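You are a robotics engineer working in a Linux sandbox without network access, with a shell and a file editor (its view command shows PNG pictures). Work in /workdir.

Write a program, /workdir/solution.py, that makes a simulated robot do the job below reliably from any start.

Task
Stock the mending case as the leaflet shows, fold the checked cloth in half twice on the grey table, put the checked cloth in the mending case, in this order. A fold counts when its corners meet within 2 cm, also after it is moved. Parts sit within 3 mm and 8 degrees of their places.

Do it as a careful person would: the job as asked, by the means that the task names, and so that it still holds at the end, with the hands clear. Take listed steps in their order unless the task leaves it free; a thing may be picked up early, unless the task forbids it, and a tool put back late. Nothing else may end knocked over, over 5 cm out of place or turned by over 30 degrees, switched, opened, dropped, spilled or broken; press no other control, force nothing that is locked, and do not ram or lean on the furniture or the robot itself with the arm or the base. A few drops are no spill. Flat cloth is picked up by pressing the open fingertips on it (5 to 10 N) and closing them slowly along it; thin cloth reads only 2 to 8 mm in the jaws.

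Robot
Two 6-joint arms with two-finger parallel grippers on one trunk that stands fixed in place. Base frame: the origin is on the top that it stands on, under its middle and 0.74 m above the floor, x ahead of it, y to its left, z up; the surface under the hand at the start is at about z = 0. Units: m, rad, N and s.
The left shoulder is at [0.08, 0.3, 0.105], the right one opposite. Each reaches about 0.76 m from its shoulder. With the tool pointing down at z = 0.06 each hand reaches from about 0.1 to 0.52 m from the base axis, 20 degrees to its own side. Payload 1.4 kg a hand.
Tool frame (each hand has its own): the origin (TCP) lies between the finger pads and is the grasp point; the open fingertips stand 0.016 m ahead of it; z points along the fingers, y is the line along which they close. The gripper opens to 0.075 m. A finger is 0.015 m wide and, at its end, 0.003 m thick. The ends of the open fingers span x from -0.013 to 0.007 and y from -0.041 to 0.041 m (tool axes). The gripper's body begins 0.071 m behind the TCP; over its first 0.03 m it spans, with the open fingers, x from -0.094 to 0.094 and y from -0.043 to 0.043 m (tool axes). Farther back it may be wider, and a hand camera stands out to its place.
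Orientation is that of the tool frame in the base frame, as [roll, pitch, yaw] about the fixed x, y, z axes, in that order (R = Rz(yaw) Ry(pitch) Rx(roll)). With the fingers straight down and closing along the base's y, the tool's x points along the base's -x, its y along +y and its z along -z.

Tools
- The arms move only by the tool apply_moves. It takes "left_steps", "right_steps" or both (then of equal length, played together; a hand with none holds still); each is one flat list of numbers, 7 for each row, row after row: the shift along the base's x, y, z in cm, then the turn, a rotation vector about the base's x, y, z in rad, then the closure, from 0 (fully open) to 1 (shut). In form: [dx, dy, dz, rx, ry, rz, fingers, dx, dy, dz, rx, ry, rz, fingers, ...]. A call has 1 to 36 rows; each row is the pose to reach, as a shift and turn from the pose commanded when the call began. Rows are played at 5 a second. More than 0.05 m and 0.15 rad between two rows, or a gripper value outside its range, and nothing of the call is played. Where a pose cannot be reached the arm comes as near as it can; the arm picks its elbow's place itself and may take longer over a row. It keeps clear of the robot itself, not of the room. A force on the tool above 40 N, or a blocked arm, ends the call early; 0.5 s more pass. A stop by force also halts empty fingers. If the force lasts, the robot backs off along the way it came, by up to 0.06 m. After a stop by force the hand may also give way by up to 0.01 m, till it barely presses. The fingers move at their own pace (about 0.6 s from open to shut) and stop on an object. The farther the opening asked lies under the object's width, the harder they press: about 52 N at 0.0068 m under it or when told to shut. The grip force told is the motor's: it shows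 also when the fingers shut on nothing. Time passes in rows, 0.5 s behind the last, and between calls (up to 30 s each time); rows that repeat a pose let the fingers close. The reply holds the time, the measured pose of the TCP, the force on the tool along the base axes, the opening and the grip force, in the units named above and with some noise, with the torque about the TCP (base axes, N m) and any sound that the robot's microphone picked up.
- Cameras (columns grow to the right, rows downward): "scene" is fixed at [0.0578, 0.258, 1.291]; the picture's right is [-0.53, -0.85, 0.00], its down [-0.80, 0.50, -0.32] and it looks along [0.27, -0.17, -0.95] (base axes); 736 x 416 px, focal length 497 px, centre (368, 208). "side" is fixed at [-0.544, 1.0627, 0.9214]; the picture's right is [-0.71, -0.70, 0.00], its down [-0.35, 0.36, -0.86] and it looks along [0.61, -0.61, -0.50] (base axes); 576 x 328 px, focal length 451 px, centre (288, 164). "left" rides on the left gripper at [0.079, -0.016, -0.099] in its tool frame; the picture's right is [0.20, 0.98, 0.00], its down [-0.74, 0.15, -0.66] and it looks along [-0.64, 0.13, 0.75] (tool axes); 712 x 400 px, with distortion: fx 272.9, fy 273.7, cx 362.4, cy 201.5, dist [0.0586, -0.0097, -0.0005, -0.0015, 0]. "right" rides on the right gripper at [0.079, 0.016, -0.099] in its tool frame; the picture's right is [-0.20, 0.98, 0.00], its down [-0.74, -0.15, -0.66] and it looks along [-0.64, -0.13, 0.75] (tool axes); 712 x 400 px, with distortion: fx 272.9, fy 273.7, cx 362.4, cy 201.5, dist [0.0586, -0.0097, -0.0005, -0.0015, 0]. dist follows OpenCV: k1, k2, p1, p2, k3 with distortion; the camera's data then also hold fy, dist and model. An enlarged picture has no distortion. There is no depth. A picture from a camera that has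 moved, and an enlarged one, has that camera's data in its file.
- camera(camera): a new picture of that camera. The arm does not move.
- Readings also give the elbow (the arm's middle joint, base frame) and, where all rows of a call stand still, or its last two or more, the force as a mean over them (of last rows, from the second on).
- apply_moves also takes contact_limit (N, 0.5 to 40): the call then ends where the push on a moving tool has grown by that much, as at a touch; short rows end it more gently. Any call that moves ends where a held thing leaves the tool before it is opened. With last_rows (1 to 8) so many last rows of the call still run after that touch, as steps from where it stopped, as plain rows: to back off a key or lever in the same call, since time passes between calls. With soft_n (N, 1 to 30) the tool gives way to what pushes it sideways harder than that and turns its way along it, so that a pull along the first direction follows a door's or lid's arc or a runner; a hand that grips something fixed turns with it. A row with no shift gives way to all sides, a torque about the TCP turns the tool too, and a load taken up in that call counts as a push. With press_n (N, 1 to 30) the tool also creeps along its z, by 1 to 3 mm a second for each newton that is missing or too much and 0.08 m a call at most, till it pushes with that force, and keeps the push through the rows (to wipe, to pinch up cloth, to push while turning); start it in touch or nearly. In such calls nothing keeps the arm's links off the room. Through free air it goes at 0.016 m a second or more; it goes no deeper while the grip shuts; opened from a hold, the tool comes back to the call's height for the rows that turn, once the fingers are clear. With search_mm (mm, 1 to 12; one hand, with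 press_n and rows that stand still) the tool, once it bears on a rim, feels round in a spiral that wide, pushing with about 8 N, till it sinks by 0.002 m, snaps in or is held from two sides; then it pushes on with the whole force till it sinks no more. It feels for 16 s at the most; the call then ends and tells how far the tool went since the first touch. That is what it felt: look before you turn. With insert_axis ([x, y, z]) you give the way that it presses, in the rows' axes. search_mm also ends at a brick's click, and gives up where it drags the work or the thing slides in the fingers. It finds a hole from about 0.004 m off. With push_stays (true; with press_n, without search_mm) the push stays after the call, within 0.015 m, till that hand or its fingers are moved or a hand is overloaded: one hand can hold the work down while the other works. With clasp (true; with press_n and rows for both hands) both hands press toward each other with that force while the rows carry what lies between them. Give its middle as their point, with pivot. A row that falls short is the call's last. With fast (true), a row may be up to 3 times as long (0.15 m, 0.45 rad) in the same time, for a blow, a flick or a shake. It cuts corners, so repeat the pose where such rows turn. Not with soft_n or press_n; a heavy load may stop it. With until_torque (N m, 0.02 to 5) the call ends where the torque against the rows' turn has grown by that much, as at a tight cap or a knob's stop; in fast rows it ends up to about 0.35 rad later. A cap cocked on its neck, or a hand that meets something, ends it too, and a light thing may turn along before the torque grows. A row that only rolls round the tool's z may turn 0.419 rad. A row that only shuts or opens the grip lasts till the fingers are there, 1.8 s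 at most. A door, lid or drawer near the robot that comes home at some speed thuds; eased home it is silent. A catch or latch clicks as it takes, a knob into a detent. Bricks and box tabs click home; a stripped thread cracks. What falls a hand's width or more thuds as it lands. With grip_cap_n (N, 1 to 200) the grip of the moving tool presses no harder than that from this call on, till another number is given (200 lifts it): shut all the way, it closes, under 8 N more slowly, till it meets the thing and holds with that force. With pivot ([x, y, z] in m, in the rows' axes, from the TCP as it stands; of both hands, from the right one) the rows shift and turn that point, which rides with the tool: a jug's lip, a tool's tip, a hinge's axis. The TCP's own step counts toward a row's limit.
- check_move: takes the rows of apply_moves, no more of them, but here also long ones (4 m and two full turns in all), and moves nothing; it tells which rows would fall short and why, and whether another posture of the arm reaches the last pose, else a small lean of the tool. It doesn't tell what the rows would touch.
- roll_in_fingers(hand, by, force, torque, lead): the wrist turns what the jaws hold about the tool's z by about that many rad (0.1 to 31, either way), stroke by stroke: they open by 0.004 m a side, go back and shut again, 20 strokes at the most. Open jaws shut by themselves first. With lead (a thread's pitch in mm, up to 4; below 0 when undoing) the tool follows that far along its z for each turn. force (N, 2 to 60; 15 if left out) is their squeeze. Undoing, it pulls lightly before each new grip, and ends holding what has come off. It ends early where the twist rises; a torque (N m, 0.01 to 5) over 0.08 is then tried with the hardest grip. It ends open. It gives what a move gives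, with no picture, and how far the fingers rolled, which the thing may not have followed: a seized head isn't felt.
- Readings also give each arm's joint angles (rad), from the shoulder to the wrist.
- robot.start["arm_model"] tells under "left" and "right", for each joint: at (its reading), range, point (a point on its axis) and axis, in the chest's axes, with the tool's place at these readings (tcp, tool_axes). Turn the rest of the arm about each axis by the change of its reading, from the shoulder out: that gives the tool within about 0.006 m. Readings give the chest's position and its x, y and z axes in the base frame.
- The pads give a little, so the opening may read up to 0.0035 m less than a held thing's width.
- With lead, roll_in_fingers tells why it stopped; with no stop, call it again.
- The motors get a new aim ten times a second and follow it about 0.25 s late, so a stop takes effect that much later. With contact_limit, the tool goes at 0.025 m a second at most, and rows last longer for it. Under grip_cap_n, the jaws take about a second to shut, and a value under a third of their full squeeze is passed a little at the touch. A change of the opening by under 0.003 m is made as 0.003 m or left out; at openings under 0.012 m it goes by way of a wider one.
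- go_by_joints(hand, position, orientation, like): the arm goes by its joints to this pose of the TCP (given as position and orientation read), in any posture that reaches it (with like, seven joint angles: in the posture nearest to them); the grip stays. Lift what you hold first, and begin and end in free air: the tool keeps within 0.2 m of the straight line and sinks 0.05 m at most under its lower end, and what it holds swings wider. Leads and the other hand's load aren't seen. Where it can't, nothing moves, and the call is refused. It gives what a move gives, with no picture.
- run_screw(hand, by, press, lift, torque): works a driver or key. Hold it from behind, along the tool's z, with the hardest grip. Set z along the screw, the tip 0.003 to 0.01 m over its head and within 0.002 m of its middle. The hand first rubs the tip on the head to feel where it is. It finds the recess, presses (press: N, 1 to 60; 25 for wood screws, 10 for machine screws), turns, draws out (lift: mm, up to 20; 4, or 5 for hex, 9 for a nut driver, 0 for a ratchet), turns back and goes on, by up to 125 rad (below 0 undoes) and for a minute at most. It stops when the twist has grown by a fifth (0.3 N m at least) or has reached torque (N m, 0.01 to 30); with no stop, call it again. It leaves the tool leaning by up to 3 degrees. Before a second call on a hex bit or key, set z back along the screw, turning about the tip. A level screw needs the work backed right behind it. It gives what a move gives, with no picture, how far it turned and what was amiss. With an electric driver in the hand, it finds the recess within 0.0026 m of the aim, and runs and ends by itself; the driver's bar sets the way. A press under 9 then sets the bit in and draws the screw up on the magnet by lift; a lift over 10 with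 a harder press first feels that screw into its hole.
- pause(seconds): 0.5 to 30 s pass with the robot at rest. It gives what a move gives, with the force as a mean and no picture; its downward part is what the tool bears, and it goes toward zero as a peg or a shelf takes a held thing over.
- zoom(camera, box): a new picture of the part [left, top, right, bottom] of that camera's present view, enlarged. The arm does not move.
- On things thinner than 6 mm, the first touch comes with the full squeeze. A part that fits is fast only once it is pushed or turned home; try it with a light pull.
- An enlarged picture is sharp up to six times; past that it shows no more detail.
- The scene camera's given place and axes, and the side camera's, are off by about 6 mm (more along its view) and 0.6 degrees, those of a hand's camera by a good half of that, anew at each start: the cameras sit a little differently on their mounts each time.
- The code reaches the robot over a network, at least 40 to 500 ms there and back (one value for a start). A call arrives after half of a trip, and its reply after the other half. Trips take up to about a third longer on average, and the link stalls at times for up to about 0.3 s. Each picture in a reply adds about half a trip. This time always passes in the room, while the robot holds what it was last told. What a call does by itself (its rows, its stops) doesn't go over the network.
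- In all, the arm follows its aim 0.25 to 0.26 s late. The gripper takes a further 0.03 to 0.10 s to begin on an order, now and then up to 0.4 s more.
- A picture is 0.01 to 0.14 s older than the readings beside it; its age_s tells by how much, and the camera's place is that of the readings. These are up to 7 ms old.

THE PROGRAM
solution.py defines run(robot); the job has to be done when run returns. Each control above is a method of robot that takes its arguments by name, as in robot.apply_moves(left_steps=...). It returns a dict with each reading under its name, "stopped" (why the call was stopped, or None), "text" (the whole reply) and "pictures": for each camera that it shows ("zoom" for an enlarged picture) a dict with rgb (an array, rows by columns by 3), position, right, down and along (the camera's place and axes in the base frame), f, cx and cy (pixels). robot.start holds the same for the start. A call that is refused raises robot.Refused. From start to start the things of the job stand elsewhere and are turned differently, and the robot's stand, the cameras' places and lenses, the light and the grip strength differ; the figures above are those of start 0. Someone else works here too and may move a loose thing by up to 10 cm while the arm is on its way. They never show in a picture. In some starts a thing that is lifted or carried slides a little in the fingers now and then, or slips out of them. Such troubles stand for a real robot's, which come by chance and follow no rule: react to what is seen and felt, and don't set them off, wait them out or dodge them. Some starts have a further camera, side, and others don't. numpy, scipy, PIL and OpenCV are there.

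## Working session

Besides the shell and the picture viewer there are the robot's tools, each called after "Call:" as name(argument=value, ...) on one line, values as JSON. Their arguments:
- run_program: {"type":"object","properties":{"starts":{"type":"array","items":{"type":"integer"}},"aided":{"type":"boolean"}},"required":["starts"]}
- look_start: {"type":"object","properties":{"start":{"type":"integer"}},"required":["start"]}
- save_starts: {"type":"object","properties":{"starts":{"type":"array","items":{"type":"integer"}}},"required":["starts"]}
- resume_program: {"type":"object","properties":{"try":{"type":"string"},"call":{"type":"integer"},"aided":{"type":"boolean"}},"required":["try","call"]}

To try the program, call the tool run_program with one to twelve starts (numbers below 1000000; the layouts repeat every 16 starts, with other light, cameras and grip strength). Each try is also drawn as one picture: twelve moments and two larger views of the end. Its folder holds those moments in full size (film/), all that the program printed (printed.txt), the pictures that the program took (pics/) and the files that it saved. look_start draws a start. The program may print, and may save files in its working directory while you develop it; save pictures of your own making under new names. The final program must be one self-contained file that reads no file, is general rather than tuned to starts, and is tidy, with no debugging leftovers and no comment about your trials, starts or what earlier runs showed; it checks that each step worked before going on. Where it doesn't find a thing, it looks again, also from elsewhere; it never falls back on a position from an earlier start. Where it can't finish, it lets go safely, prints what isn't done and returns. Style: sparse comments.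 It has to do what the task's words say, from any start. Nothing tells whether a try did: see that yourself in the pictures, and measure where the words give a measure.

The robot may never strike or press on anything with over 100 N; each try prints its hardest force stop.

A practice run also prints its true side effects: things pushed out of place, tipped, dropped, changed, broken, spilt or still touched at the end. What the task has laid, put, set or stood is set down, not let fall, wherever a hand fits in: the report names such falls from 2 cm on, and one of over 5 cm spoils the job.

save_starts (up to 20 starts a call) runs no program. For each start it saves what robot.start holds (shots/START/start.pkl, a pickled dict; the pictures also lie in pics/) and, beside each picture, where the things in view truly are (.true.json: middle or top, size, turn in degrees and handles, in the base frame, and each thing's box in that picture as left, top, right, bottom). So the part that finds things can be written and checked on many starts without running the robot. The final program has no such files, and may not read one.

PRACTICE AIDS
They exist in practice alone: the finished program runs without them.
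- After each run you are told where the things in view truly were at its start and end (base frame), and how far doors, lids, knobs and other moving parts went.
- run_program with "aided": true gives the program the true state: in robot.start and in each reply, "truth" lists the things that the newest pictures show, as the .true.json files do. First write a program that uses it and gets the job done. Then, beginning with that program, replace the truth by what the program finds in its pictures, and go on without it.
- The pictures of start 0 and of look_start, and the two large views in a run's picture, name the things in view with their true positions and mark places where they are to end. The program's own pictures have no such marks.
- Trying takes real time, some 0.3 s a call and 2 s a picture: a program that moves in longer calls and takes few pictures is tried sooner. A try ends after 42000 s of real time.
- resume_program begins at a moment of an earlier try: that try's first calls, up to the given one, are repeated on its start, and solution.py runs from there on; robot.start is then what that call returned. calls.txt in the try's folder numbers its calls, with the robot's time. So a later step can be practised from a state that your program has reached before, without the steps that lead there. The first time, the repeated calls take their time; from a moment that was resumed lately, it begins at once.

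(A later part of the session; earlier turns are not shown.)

```bash
cd /workdir && cat f13.py; cat > f17.py <<'E'
import re,glob,sys,numpy as np
R=[]
for d in sorted(glob.glob('runs/*')):
    if not re.search(sys.argv[1],d.split('/')[1]): continue
    try: L=open(d+'/log.txt').read()
    except: continue
    if 'cloth laid' not in L: continue
    m=re.findall(r'3:(\S+) 2:(\S+) 1:(\S+) \|',L)[-1]
    c3,c2,c1=[np.array(list(map(float,x.split(',')))) for x in m]; C=np.array([0*c1,c1,c2,c3])
    D=np.linalg.norm(C[:,None]-C,axis=2); D2=np.linalg.norm((C[:,None]-C)[...,:2],axis=2)
    R.append((D.max(),D2.max(),max(D[0,1],D[1,2],D[2,3],D[3,0]),np.linalg.norm(C-C.mean(0),axis=1).max()))
R=np.array(R); print(len(R))
for n,r in zip(('3d','xy','edges','mean'),R.T): print(n,[(t,round((r<=t).mean(),2)) for t in (20,22,25,30)])
E
python3 f17.py "^(16[0-9]|17)"
```

```text
"""f13.py REGEX [v]: corner offsets after fold 2 and at the end, and the best common shift"""
import sys,os,re,numpy as np
R=[];N=[]
def last(t):
    m=re.findall(r'@\S+ 3:(\S+) 2:(\S+) 1:(\S+) \| max (\d+)',re.findall(r'cloth .*max.*',t)[-1])
    if not m or not m[-1][0]: return None
    d=np.array([[0,0,0]]+[[float(x) for x in w.split(',')] for w in m[-1][:3]]); return d-d[2:].mean(0)
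M=lambda d:np.linalg.norm(d[...,:,None,:]-d[...,None,:,:],axis=-1).max((-1,-2))
for r in sorted(os.listdir('runs')):
    if not re.match(sys.argv[1],r) or not os.path.exists(f'runs/{r}/log.txt'): continue
    t=open(f'runs/{r}/log.txt').read()
    if 'STATE fold2' not in t: print(r,'no fold'); continue
    a=last(t[:t.index('STATE fold2')]); b=last(t) if 'overhang' in t else None
    if a is None or M(a)>33: print(r,'gross'); continue
    R.append([a,a*np.nan if b is None else b[:,[1,0,2]]*[-1,1,1]]); N.append(r)
R=np.array(R); np.set_printoptions(precision=1,suppress=True)
if len(sys.argv)>2:
  for n,r in zip(N,R): print(n.replace('_start','/'),*[' '.join(','.join('%d'%x for x in c) for c in d[:3].round())+' M%d |'%M(d) for d in r if not np.isnan(d).any()])
for k in (0,1):
    A=R[~np.isnan(R[:,k,0,0]),k]
    if len(A): print(len(A),'mean',*A.mean(0)[:3],'sd',*A.std(0)[:3],'M',*np.sort(M(A)).astype(int))
def loss(s):
    B=R.copy(); B[:,:,:2,:2]+=s; m=np.nanmax(M(B),1); return (1/(1+np.exp((20-m)/1.5))).mean()
S=[(x,y) for x in range(-8,9) for y in range(-8,9)]; s=min(S,key=loss); print('soft fail %.2f, with shift'%loss((0,0)),s,'%.2f'%loss(s))
34
3d [(20, np.float64(0.74)), (22, np.float64(0.82)), (25, np.float64(0.91)), (30, np.float64(1.0))]
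xy [(20, np.float64(0.88)), (22, np.float64(0.91)), (25, np.float64(1.0)), (30, np.float64(1.0))]
edges [(20, np.float64(0.85)), (22, np.float64(0.91)), (25, np.float64(1.0)), (30, np.float64(1.0))]
mean [(20, np.float64(1.0)), (22, np.float64(1.0)), (25, np.float64(1.0)), (30, np.float64(1.0))]
```

```bash
cd /workdir && cat > t99.py <<'E'
from devlib import *
import devlib; devlib.VERB=0
def side_tool(p,yaw,lean,roll): return at_tip(np.array(p,float),hand_down(yaw,lean)@rot(roll*Z))
for lean in (.8,.95):
  for cy in (-.08,.0,.12,.2):
    for rotn in (0,-.3,-.6):
        on=rot(rotn*Z)@-X; mid=np.array([.29,cy,0]); out=[]
        for p,roll in ((mid-.135*on,PI/2),(mid-.135*on,-PI/2),(mid+.1*on,PI/2),(mid+.1*on,-PI/2)):
            t=side_tool(p+.005*Z,PI/2+rotn,lean,roll); j=backward(ROOTS['right'],t); out.append(f'{j[[2,4,5]].round(2)}{"ok" if in_range(j) else "--"}')
        print(lean,cy,rotn,*out)
print(side_tool([0,0,0],PI/2,.9,PI/2)[:3,:3].round(2))
E
python3 t99.py; cat src/dev_hooks.py | sed -n 1,82p; cat rb.py
```

```text
0.8 -0.08 0 [ 0.07 -0.78  0.3 ]ok [ 0.53 -0.76 -2.76]-- [ 1.13 -0.69  0.63]ok [ 1.4  -0.52 -2.16]--
0.8 -0.08 -0.3 [ 0.42 -0.72  0.56]ok [ 0.8  -0.66 -2.43]-- [ 1.27 -0.41  1.13]ok [ 1.39 -0.05 -1.62]ok
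0.8 -0.08 -0.6 [ 0.75 -0.62  0.81]ok [ 1.04 -0.49 -2.11]-- [ 1.29 -0.04  1.53]ok [ 1.22  0.29 -1.28]ok
0.8 0.0 0 [-0.   -0.72  0.54]ok [ 0.45 -0.69 -2.49]-- [ 1.02 -0.54  0.95]ok [ 1.24 -0.33 -1.91]ok
0.8 0.0 -0.3 [ 0.39 -0.62  0.8 ]ok [ 0.73 -0.53 -2.18]-- [ 1.09 -0.23  1.34]ok [ 1.14  0.04 -1.53]ok
0.8 0.0 -0.6 [ 0.73 -0.47  1.06]ok [ 0.95 -0.3  -1.88]ok [1.04 0.1  1.67]ok [ 0.93  0.33 -1.24]ok
0.8 0.12 0 [-0.32 -0.63  0.79]ok [ 0.15 -0.56 -2.23]-- [ 0.66 -0.38  1.17]ok [ 0.83 -0.21 -1.78]ok
0.8 0.12 -0.3 [ 0.16 -0.47  1.06]ok [ 0.44 -0.35 -1.94]ok [ 0.67 -0.08  1.49]ok [ 0.66  0.1  -1.47]ok
0.8 0.12 -0.6 [ 0.53 -0.26  1.31]ok [ 0.63 -0.09 -1.66]ok [0.57 0.21 1.78]ok [ 0.4   0.35 -1.2 ]ok
0.8 0.2 0 [-0.78 -0.56  0.91]ok [-0.17 -0.49 -2.12]-- [ 0.34 -0.31  1.25]ok [ 0.49 -0.16 -1.73]ok
0.8 0.2 -0.3 [-0.12 -0.38  1.17]ok [ 0.14 -0.27 -1.84]ok [ 0.32 -0.03  1.54]ok [ 0.28  0.12 -1.45]ok
0.8 0.2 -0.6 [ 0.28 -0.15  1.43]ok [ 0.33  0.   -1.57]ok [0.19 0.25 1.82]ok [-0.05  0.37 -1.19]ok
0.95 -0.08 0 [ 0.12 -0.93  0.29]ok [ 0.58 -0.92 -2.77]-- [ 1.22 -0.85  0.62]ok [ 1.52 -0.67 -2.18]--
0.95 -0.08 -0.3 [ 0.51 -0.86  0.59]ok [ 0.9 -0.8 -2.4]-- [ 1.41 -0.51  1.15]ok [ 1.54 -0.07 -1.62]--
0.95 -0.08 -0.6 [ 0.86 -0.74  0.85]ok [ 1.17 -0.6  -2.08]-- [ 1.44 -0.05  1.54]ok [ 1.36  0.36 -1.3 ]ok
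0.95 0.0 0 [ 0.09 -0.87  0.57]ok [ 0.55 -0.83 -2.46]-- [ 1.13 -0.66  0.98]ok [ 1.38 -0.41 -1.89]ok
0.95 0.0 -0.3 [ 0.5  -0.74  0.85]ok [ 0.85 -0.64 -2.13]-- [ 1.22 -0.28  1.36]ok [ 1.28  0.05 -1.53]ok
0.95 0.0 -0.6 [ 0.86 -0.56  1.1 ]ok [ 1.08 -0.36 -1.85]ok [1.18 0.13 1.66]ok [ 1.06  0.4  -1.27]ok
0.95 0.12 0 [-0.16 -0.74  0.85]ok [ 0.29 -0.67 -2.17]-- [ 0.79 -0.45  1.21]ok [ 0.97 -0.25 -1.75]ok
0.95 0.12 -0.3 [ 0.31 -0.56  1.11]ok [ 0.58 -0.42 -1.9 ]ok [ 0.81 -0.1   1.5 ]ok [ 0.8   0.12 -1.48]ok
0.95 0.12 -0.6 [ 0.67 -0.31  1.34]ok [ 0.77 -0.11 -1.65]ok [0.71 0.25 1.75]ok [ 0.54  0.42 -1.24]ok
0.95 0.2 0 [-0.51 -0.66  0.98]ok [-0.01 -0.58 -2.06]-- [ 0.48 -0.37  1.29]ok [ 0.63 -0.19 -1.71]ok
0.95 0.2 -0.3 [ 0.06 -0.45  1.22]ok [ 0.3  -0.31 -1.8 ]ok [ 0.47 -0.03  1.55]ok [ 0.44  0.15 -1.47]ok
0.95 0.2 -0.6 [ 0.44 -0.18  1.44]ok [ 0.48  0.   -1.57]ok [0.34 0.29 1.79]ok [ 0.12  0.43 -1.24]ok
[[-1.   -0.    0.  ]
 [ 0.    0.62  0.78]
 [-0.    0.78 -0.62]]


import pickle, time, sys, traceback
np.set_printoptions(precision=4, suppress=True, linewidth=250)
D = dict(n=0, clock=0, truth=[], log=None, views=None, nv=0, all={})
def dev(*a, level=1):
    if D['log'] is None: D['log'] = open('log.txt', 'w')
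    def f(x):
        if isinstance(x, (np.ndarray, float, np.floating)): return np.round(np.asarray(x, float), 1 if np.nanmax(np.abs(x), initial=0) > 3.2 else 4)
        return x
    if level <= 2: print(f"{D['n']} {D['clock']:.0f}s", ' ' * (level - 1) * 3, *map(f, a), file=D['log'], flush=True)
def keep(view, camera):
    if D['views'] is None: D['views'] = open('views.pkl', 'wb')
    rig = camera.rig; arm = getattr(rig, camera.name) if camera.name != 'scene' else None
    who = [f.name for f in traceback.extract_stack()[-7:-2] if f.name not in ('look', 'take')]
    view.number = D['nv']; D['nv'] += 1
    pickle.dump(dict(n=D['n'], camera=camera.name, focal=view.focal, centre=view.centre, frame=view.frame, cast=view.cast, screens=view.screens, truth=D['truth'], who=who,
                     case=rig.room.case, table=rig.room.table, leaflet=rig.room.leaflet, tool=arm and arm.tool, mount=arm and arm.mount, gap=arm and arm.gap, read=arm and arm.read_joints(),
                     held=arm and arm.held and (arm.held.name, arm.held.foot, arm.held.axis), parts=[(p.name, p.foot, p.axis, p.known) for p in rig.room.parts]), D['views']); D['views'].flush()
    dev('view', view.number, camera.name, who[-1], level=2)
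def note_call(rig, control, arguments, reply):
    D['n'] += 1; D['clock'] = reply.get('clock', D['clock'])
    if control in ('zoom', 'camera'): D['truth'] = reply.get('truth', []); rig.room.case is not None and true_corners(rig)
    if control == 'apply_moves':
        extra = [l for l in reply['text'].split('\n') if not l.startswith(('left_', 'right_', 'clock', 'chest', 'truth')) and 'joints allow' not in l]
        opts = {k: v for k, v in arguments.items() if 'steps' not in k}
        for h in ('left', 'right'):
            if h + '_steps' in arguments:
                dev('move', h[0], len(arguments[h + '_steps']) // 7, opts or '', place(getattr(rig, h).tool) * 1000, 'F', reply[h + '_contact_force'], 'gap', reply[h + '_finger_gap'], reply[h + '_finger_force'], *extra, level=1 if extra and not opts else 2)
def save_state(obj, rig, tag):
    robot, rig.robot = rig.robot, None
    def plain(o, memo={}):
        return o
    class P(pickle.Pickler):
        def persistent_id(self, o):
            return o.__name__ if isinstance(o, type) and globals().get(o.__name__) is o and o.__module__ == Rig.__module__ else None
    with open(f'state_{tag}.pkl', 'wb') as f: P(f).dump(obj)
    rig.robot = robot; dev('STATE', tag)
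def load_state(data):
    import io
    class U(pickle.Unpickler):
        def persistent_load(self, name): return globals()[name]
    return U(io.BytesIO(data)).load()
def resume(robot):
    robot.start = {**robot.start, **robot.pause(seconds=.5)} if 'left_position' not in robot.start else robot.start
    st = min(map(load_state, globals().get('STATES') or [STATE]), key=lambda s: sum(norm(np.array(getattr(s, 'rig', s).reading[k]) - robot.start[k]) for k in ('left_position', 'right_position')) + .01 * abs(getattr(s, 'rig', s).reading['clock'] - robot.start['clock'])); rig = getattr(st, 'rig', st); rig.robot = robot; rig.call('pause', seconds=.5)
    for a in rig.arms:
        a.opening = a.gap if a.read('finger_force') < 3 else 0
        if norm(place(a.aim) - place(a.read_pose)) > .012: a.retake_aim()
    return st, rig
def dev_cloth(tag):
    for c in D['truth']:
        if c['name'] == 'checked cloth':
            C = np.array(c['own_corners']) * 1000; d = np.sort(norm(C[:, None] - C)[np.triu_indices(4, 1)]); d = d[d < 120]
            show = lambda v: ','.join(str(int(round(x))) for x in v)
            if len(d) == 2:
                text = ' '.join(f'{i}{j}:{show(C[j, :2] - C[i, :2])} z{show(C[[i, j], 2])}' for i in range(4) for j in range(i + 1, 4) if norm(C[i] - C[j]) < 120)
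            elif len(d) == 6: text = f'@{show(C[:, :2].mean(0))} ' + ' '.join(f'{i}:{show(C[i] - C[0])}' for i in (3, 2, 1))
            else: text = ' '.join(map(show, C))
            dev('cloth', tag, '|', text, '| max', int(d.max(initial=0)), c['top_z'], c['lies_open'])
def true_corners(rig):
    for c in D['truth']:
        if c['name'] == 'mending case' and 'top' in c: D['tcase'] = np.array([c['top'][0] - .18, c['top'][1], 0])
    for c in D['truth']:
        if c['name'] == 'checked cloth' and 'tcase' in D: return apply(rig.room.case, np.array(c['own_corners']) - D['tcase'])
def dev_corner(arm, corner):
    C = true_corners(arm.rig)
    if corner is None: dev('corner', arm.side, None)
    elif C is not None:
        e = (C - corner) * 1000; dev('corner', arm.side[0], traceback.extract_stack()[-3].name, *[f'{i}:{x[0]:.0f},{x[1]:.0f},{x[2]:.0f}' for i, x in enumerate(e) if norm(x) < 45])
def dev_held(arms):
    C = true_corners(arms[0].rig)
    if C is not None: dev('held', *[f'{a.side[0]}{i}:{x[0]:.0f},{x[1]:.0f},{x[2]:.0f}' for a in arms for i, x in enumerate(apply(inverse(a.tool), C) * 1000) if norm(x) < 70], 'gaps', *[a.gap * 1000 for a in arms])
def dev_now(rig, tag):
    if T.get('now'): rig.call('camera', camera='scene'); C = true_corners(rig); dev('now', tag, *[f'{x[0]:.0f},{x[1]:.0f},{x[2]:.0f}' for x in C * 1000], '|', *[f'{x[0]:.0f},{x[1]:.0f},{x[2]:.0f}' for a in rig.arms for x in [tip(a.tool) * 1000]])
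def dev_room(arm, tools):
    if not T.get('room'): return
    j = backward(arm.root, np.array(tools)); hand = np.vstack([finger_balls(arm.gap), HAND_BALLS * arm.mirror]); sets = (*LINK_BALLS, hand)
    pts = np.concatenate([apply(f, b[:, :3]) for f, b in zip(links(arm.root, j), sets)], 1)
    d = arm.room.distance(pts) - np.vstack(sets)[:, 3]; own = self_clearance(arm.side, j, hand).min(); m = np.minimum(j - LOWER, UPPER - j).min()
    if d.min() < .012 or own < .012 or m < .02: dev('TIGHT', arm.side[0], [f.name for f in traceback.extract_stack()[-6:-2]], round(d.min() * 1000), pts.reshape(-1, 3)[d.argmin()].round(2), 'own', round(own * 1000), 'range', round(m, 2))
def virtual_parts(rig):
"""rb.py GLOB TAG main.py...: build with all matching states embedded; resume() picks by arm position"""
import sys,glob,subprocess,base64,zlib,re
fs=sorted(sum([glob.glob(f'runs/{g}/state_{sys.argv[2]}.pkl') for g in sys.argv[1].split(',')],[]))
open('x/_st.py','w').write('import base64,zlib\nSTATES=[zlib.decompress(base64.b64decode(s)) for s in '+repr([base64.b64encode(zlib.compress(open(f,'rb').read())) for f in fs])+']\n')
for f in fs:
    d=f.rsplit('/',1)[0]; tag=f.split('state_')[1][:-4]; log=open(d+'/log.txt').read()
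    off=int(open(d+'/calls.txt').read().strip().split('\n')[-1].split()[0])-int(re.findall(r'^(\d+) \d+s',log,re.M)[-1])
    print(f"{d[5:]}:{tag}:{int(re.findall(r'(\d+) \d+s +STATE '+tag+chr(10),log)[-1])+off}",end=' ',flush=True)
subprocess.run(['python3','build.py','x/_st.py']+sys.argv[3:])
```

```bash
cd /workdir && cp -r src old/src_v15 && cat > x/c30.py <<'E'

class FaceFold(SecondFold):
    LEAN, W, SPAN, ARCH, BITE, AT, ASPLAY, AFORCE, MODE = .85, .05, .064, .012, .016, .036, .75, 8, 'B'
    turn = 0.

    def side(self, onward, inset, height, turn=0., gap=0.):
        right = self.rig.right
        matrix = hand_down(heading(self.inward(right)), self.LEAN) @ rot((PI / 2 - turn) * Z)
        point = self.corners[right] + onward * self.onward + inset * self.inward(right) + height * Z
        return at_tip(point + gap / 2 * np.cos(turn) * matrix[:, 1], matrix)

    def ltool(self, w, height, gap):
        left = self.rig.left
        self.insets[left], self.splays[left] = CLOTH / 2 - w, self.ASPLAY
        skew = (self.corners[self.rig.right] - self.corners[left]) @ self.onward * (1 - 2 * w / CLOTH)
        return Fold.tool(self, left, self.SPAN + skew, height, -.0022 / max(gap, .025), -gap)

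    def arch(self, w, by):
        rig, (left, right) = self.rig, self.rig.arms
        opening = self.SPAN + .008
        rig.carry({left: [self.ltool(w, .03, opening)]})
        left.settle(self.ltool(w, .01, opening))
        left.follow([left.pressing(self.ltool(w, 0, opening), self.AFORCE * s) for s in (0, .3, .6, 1, 1)])
        gaps = np.r_[np.linspace(opening, self.SPAN - by, 7), self.SPAN - by]
        with suppress(Stopped):
            left.follow([left.pressing(self.ltool(w, 0, g), self.AFORCE) for g in gaps], gaps)
        dev_now(rig, f'arch{w}'); right.look(); left.look()

    def unarch(self):
        left = self.rig.left
        self.rig.carry({left: [shifted(left.tool, h * Z) for h in (0, .04)]}, .008)
        left.set_opening(self.SPAN + .008); dev_now(self.rig, 'unarch')

    def make(self, beside):
        rig, (left, right) = self.rig, self.rig.arms
        left.set_opening(self.SPAN + .008); right.set_opening(.03)
        left.travel(*left.leaning([shifted(self.tool(left, .03, .05), -.03 * self.inward(left))]))
        right.travel(self.side(.02, -.02, .07, 1.2, .03))
        self.see_corners(self.arms, 1); dev_now(rig, 'start')
        rig.carry({right: [self.side(self.AT, -.03, .03, 0, .03)]})
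        if self.MODE == 'A':
            rig.carry({right: [self.side(self.AT, -.05, .02, 0, .03)]})
            self.insets[left] = CLOTH / 2 - self.W; self.splays[left] = .4
            self.see_corners = lambda *a: None; self.within_reach = lambda: None
            self.pinch([left], 0)
            for h in (.02, .035, .05, .07):
                self.go(*[(.03, h)] * 2, arms=[left]); dev_now(rig, f'h{h}'); right.look()
            self.splays[left] = .9
            for h in (.07, .05, .035):
                self.go(*[(.03, h)] * 2, arms=[left]); dev_now(rig, f's{h}'); right.look()
            raise KeyError
        right.settle(self.side(self.AT, -.02, .008, 0, .03))
        for w in (.11, .08):
            self.arch(w, self.ARCH); self.unarch()
        self.arch(self.W, self.ARCH)
        right.settle(self.side(self.AT, -.006, .004, 0, .03)); right.look()
        right.settle(self.side(self.AT, self.BITE, .004, 0, .03), .005); dev_now(rig, 'in'); right.look()
        squeeze(rig, {right: lambda g: self.side(self.AT, self.BITE, .006, 0, g)}, .03)
        dev_now(rig, 'shut'); right.look(); dev_held(self.arms)
        self.unarch()
        rig.carry({right: [self.side(self.AT - self.ARCH, self.BITE, h) for h in (.01, .04)]})
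        dev_now(rig, 'up'); right.look(); dev_held(self.arms)
        raise KeyError

def run(robot):
  try:
    if 'STATES' in globals(): f,rig=resume(robot); n=f.n
    else: n,rig=ready(robot); virtual_parts(rig); f=Folder(rig); f.n=n
    T.update(VAR.get(n,{})); dev('VAR',VAR.get(n)); T.update(now=1,room=1)
    [setattr(FaceFold,k,v) for k,v in T.items() if k.isupper()]
    if 'STATES' not in globals():
        f.survey(); T['now']=0; f.fold(FirstFold); T['now']=1
        f.arrange(np.array([.285,max(f.tray[1,3]+.34,.15),0]),-PI/2); save_state(f,rig,'ready2')
    FaceFold(rig,f.sheet).make(f.beside)
  except Exception as e: dev('CRASH',repr(e),[(x.name,x.lineno) for x in traceback.extract_tb(e.__traceback__)])
E
cat > x/var.py <<'E'
VAR={13:dict(MODE='A',W=.134),29:dict(MODE='A',W=.1),45:dict(MODE='A',W=.07),61:dict(W=.05),77:dict(W=.06,ARCH=.016),93:dict(W=.05,ARCH=.02),0:dict(W=.06,ARCH=.014),2:dict(W=.045,ARCH=.016)}
E
python3 bx.py x/var.py x/c30.py && python3 -u mock.py 0 13 2 | cut -c1-200 | uniq | tail -30
```

```text
2713 lines
== 0
16 27s  slide [0.3    0.1698 0.    ] -0.2 left right [0.33 0.34 0.29 0.29] [0.33 0.1  0.25 0.06] expect sheet [307. 174.] 0.02 [340. 340.] 0.93
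32 61s  TIGHT r ['fold', 'make', 'take_up', 'pinch'] -4 [ 0.5  -0.03  0.02] own 212 range 0.52
33 63s  TIGHT r ['fold', 'make', 'take_up', 'pinch'] -4 [ 0.5  -0.03  0.02] own 212 range 0.52
34 64s  TIGHT r ['make', 'take_up', 'pinch', 'squeeze'] -4 [ 0.51 -0.03  0.02] own 211 range 0.45
35 68s  TIGHT r ['make', 'take_up', 'pinch', 'carry'] -4 [ 0.47 -0.03  0.02] own 208 range 0.41
36 70s  TIGHT r ['fold', 'make', 'go', 'carry'] 4 [ 0.49 -0.02  0.03] own 209 range 0.43
67 148s  slide [0.285  0.1998 0.    ] -1.5708 left right [0.32 0.3  0.4  0.25] [0.32 0.06 0.17 0.15] expect sheet [286. 198.] -1.10 [166. 333.] 1.00
81 174s  slide [0.285  0.1998 0.    ] -0.4663 left right [0.39 0.25 0.39 0.25] [0.18 0.14 0.18 0.15] expect sheet [286. 198.] -1.10 [166. 333.] 1.00
95 200s  slide [0.285  0.1998 0.    ] -0.4663 left right [0.39 0.25 0.39 0.25] [0.18 0.14 0.18 0.15] expect sheet [286. 198.] -1.10 [166. 333.] 1.00
109 226s  slide [0.285  0.1998 0.    ] -0.4663 left right [0.39 0.25 0.39 0.25] [0.18 0.14 0.18 0.15] expect sheet [286. 198.] -1.10 [166. 333.] 1.00
123 252s  slide [0.285  0.1998 0.    ] -0.4663 left right [0.39 0.25 0.39 0.25] [0.18 0.14 0.18 0.15] expect sheet [286. 198.] -1.10 [166. 333.] 1.00
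137 277s  slide [0.285  0.1998 0.    ] -0.4663 left right [0.39 0.25 0.39 0.25] [0.18 0.14 0.18 0.15] expect sheet [286. 198.] -1.10 [166. 333.] 1.00
151 303s  slide [0.285  0.1998 0.    ] -0.4663 left right [0.39 0.25 0.39 0.25] [0.18 0.14 0.18 0.15] expect sheet [286. 198.] -1.10 [166. 333.] 1.00
155 312s  CRASH Trouble('the cloth does not slide') [('run', 2711), ('arrange', 2362)]
== 13
5 3s  TIGHT r ['go_to_any', 'gets_to', 'travel', 'follow'] -29 [ 0.15 -0.72  0.29] own 153 range 0.22
17 31s  slide [0.3    0.0743 0.    ] -0.2 left right [0.26 0.18 0.27 0.2 ] [ 0.26 -0.06  0.22 -0.03] expect sheet [303.  71.] 0.04 [340. 340.] 0.93
66 149s  slide [0.285 0.15  0.   ] -1.5708 left right [0.32 0.21 0.4  0.2 ] [ 0.32 -0.03  0.17  0.1 ] expect sheet [285. 146.] -1.12 [166. 333.] 1.00
81 179s  slide [0.285 0.15  0.   ] -0.4547 left right [0.39 0.2  0.4  0.16] [0.18 0.09 0.17 0.14] expect sheet [285. 149.] -1.37 [166. 333.] 1.00
96 209s  slide [0.285 0.15  0.   ] -0.1989 left right [0.4  0.17 0.4  0.16] [0.17 0.13 0.17 0.14] expect sheet [285. 149.] -1.42 [166. 333.] 1.00
122 264s  CRASH KeyError() [('run', 2712), ('make', 2689)]
== 2
16 26s  slide [0.3    0.0378 0.    ] -0.2 left right [0.29 0.11 0.29 0.16] [ 0.29 -0.13  0.25 -0.07] expect sheet [302.  31.] 0.03 [340. 340.] 0.93
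67 150s  slide [0.285 0.15  0.   ] -1.5708 left right [0.35 0.17 0.4  0.12] [ 0.35 -0.07  0.16  0.12] expect sheet [283. 146.] -1.51 [166. 333.] 1.00
102 235s  CRASH KeyError() [('run', 2712), ('make', 2701)]
```

```bash
cd /workdir && sed -i 's/max(f.tray\[1,3\]+.34,.15)/max(f.tray[1,3]+.305,f.beside[1]+.14)/; s/= .85, .05, .064/= .8, .05, .064/' x/c30.py && python3 bx.py x/var.py x/c30.py && python3 -u mock.py 0 13 61 2 | cut -c1-200 | uniq | tail -30
```

```text
2713 lines
== 0
16 27s  slide [0.3    0.1698 0.    ] -0.2 left right [0.33 0.34 0.29 0.29] [0.33 0.1  0.25 0.06] expect sheet [307. 174.] 0.02 [340. 340.] 0.93
32 61s  TIGHT r ['fold', 'make', 'take_up', 'pinch'] -4 [ 0.5  -0.03  0.02] own 212 range 0.52
33 63s  TIGHT r ['fold', 'make', 'take_up', 'pinch'] -4 [ 0.5  -0.03  0.02] own 212 range 0.52
34 64s  TIGHT r ['make', 'take_up', 'pinch', 'squeeze'] -4 [ 0.51 -0.03  0.02] own 211 range 0.45
35 68s  TIGHT r ['make', 'take_up', 'pinch', 'carry'] -4 [ 0.47 -0.03  0.02] own 208 range 0.41
36 70s  TIGHT r ['fold', 'make', 'go', 'carry'] 4 [ 0.49 -0.02  0.03] own 209 range 0.43
67 149s  slide [0.285  0.1648 0.    ] -1.5708 left right [0.32 0.3  0.4  0.21] [0.32 0.06 0.17 0.12] expect sheet [288. 165.] -1.10 [166. 333.] 1.00
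81 176s  slide [0.285  0.1648 0.    ] -0.4663 left right [0.39 0.22 0.4  0.18] [0.18 0.11 0.17 0.15] expect sheet [286. 165.] -1.37 [166. 333.] 1.00
96 207s  slide [0.285  0.1648 0.    ] -0.204 left right [0.4  0.19 0.4  0.18] [0.17 0.14 0.17 0.15] expect sheet [285. 165.] -1.42 [166. 333.] 1.00
130 288s  CRASH KeyError() [('run', 2712), ('make', 2701)]
== 13
5 3s  TIGHT r ['go_to_any', 'gets_to', 'travel', 'follow'] -29 [ 0.15 -0.72  0.29] own 153 range 0.22
17 31s  slide [0.3    0.0743 0.    ] -0.2 left right [0.26 0.18 0.27 0.2 ] [ 0.26 -0.06  0.22 -0.03] expect sheet [303.  71.] 0.04 [340. 340.] 0.93
67 149s  slide [0.285  0.0543 0.    ] -1.5708 left right [0.32 0.21 0.4  0.05] [ 0.32 -0.03  0.16  0.05] expect sheet [288.  54.] -1.50 [166. 333.] 1.00
93 204s  CRASH KeyError() [('run', 2712), ('make', 2689)]
== 61
5 4s  TIGHT r ['go_to_any', 'gets_to', 'travel', 'follow'] -31 [ 0.15 -0.71  0.29] own 66 range 0.21
16 25s  slide [0.3    0.0826 0.    ] -0.2 left right [0.27 0.19 0.29 0.21] [ 0.27 -0.05  0.25 -0.03] expect sheet [301.  79.] 0.07 [340. 340.] 0.93
33 61s  TIGHT l ['make', 'take_up', 'pinch', 'squeeze'] 8 [0.54 0.21 0.16] own 199 range 0.42
33 61s  TIGHT r ['make', 'take_up', 'pinch', 'squeeze'] 11 [ 0.55 -0.03  0.16] own 196 range 0.26
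34 66s  TIGHT l ['make', 'take_up', 'pinch', 'carry'] 8 [0.54 0.21 0.16] own 196 range 0.38
34 66s  TIGHT r ['make', 'take_up', 'pinch', 'carry'] 11 [ 0.55 -0.03  0.16] own 190 range 0.21
66 145s  slide [0.285  0.0626 0.    ] -1.5708 left right [0.32 0.22 0.4  0.06] [ 0.32 -0.02  0.16  0.06] expect sheet [288.  63.] -1.50 [166. 333.] 1.00
100 227s  CRASH KeyError() [('run', 2712), ('make', 2701)]
== 2
16 26s  slide [0.3    0.0378 0.    ] -0.2 left right [0.29 0.11 0.29 0.16] [ 0.29 -0.13  0.25 -0.07] expect sheet [302.  31.] 0.03 [340. 340.] 0.93
67 149s  slide [0.285  0.0178 0.    ] -1.5708 left right [0.32 0.17 0.4  0.02] [ 0.32 -0.07  0.16  0.02] expect sheet [288.  18.] -1.50 [166. 333.] 1.00
102 233s  CRASH KeyError() [('run', 2712), ('make', 2701)]
```

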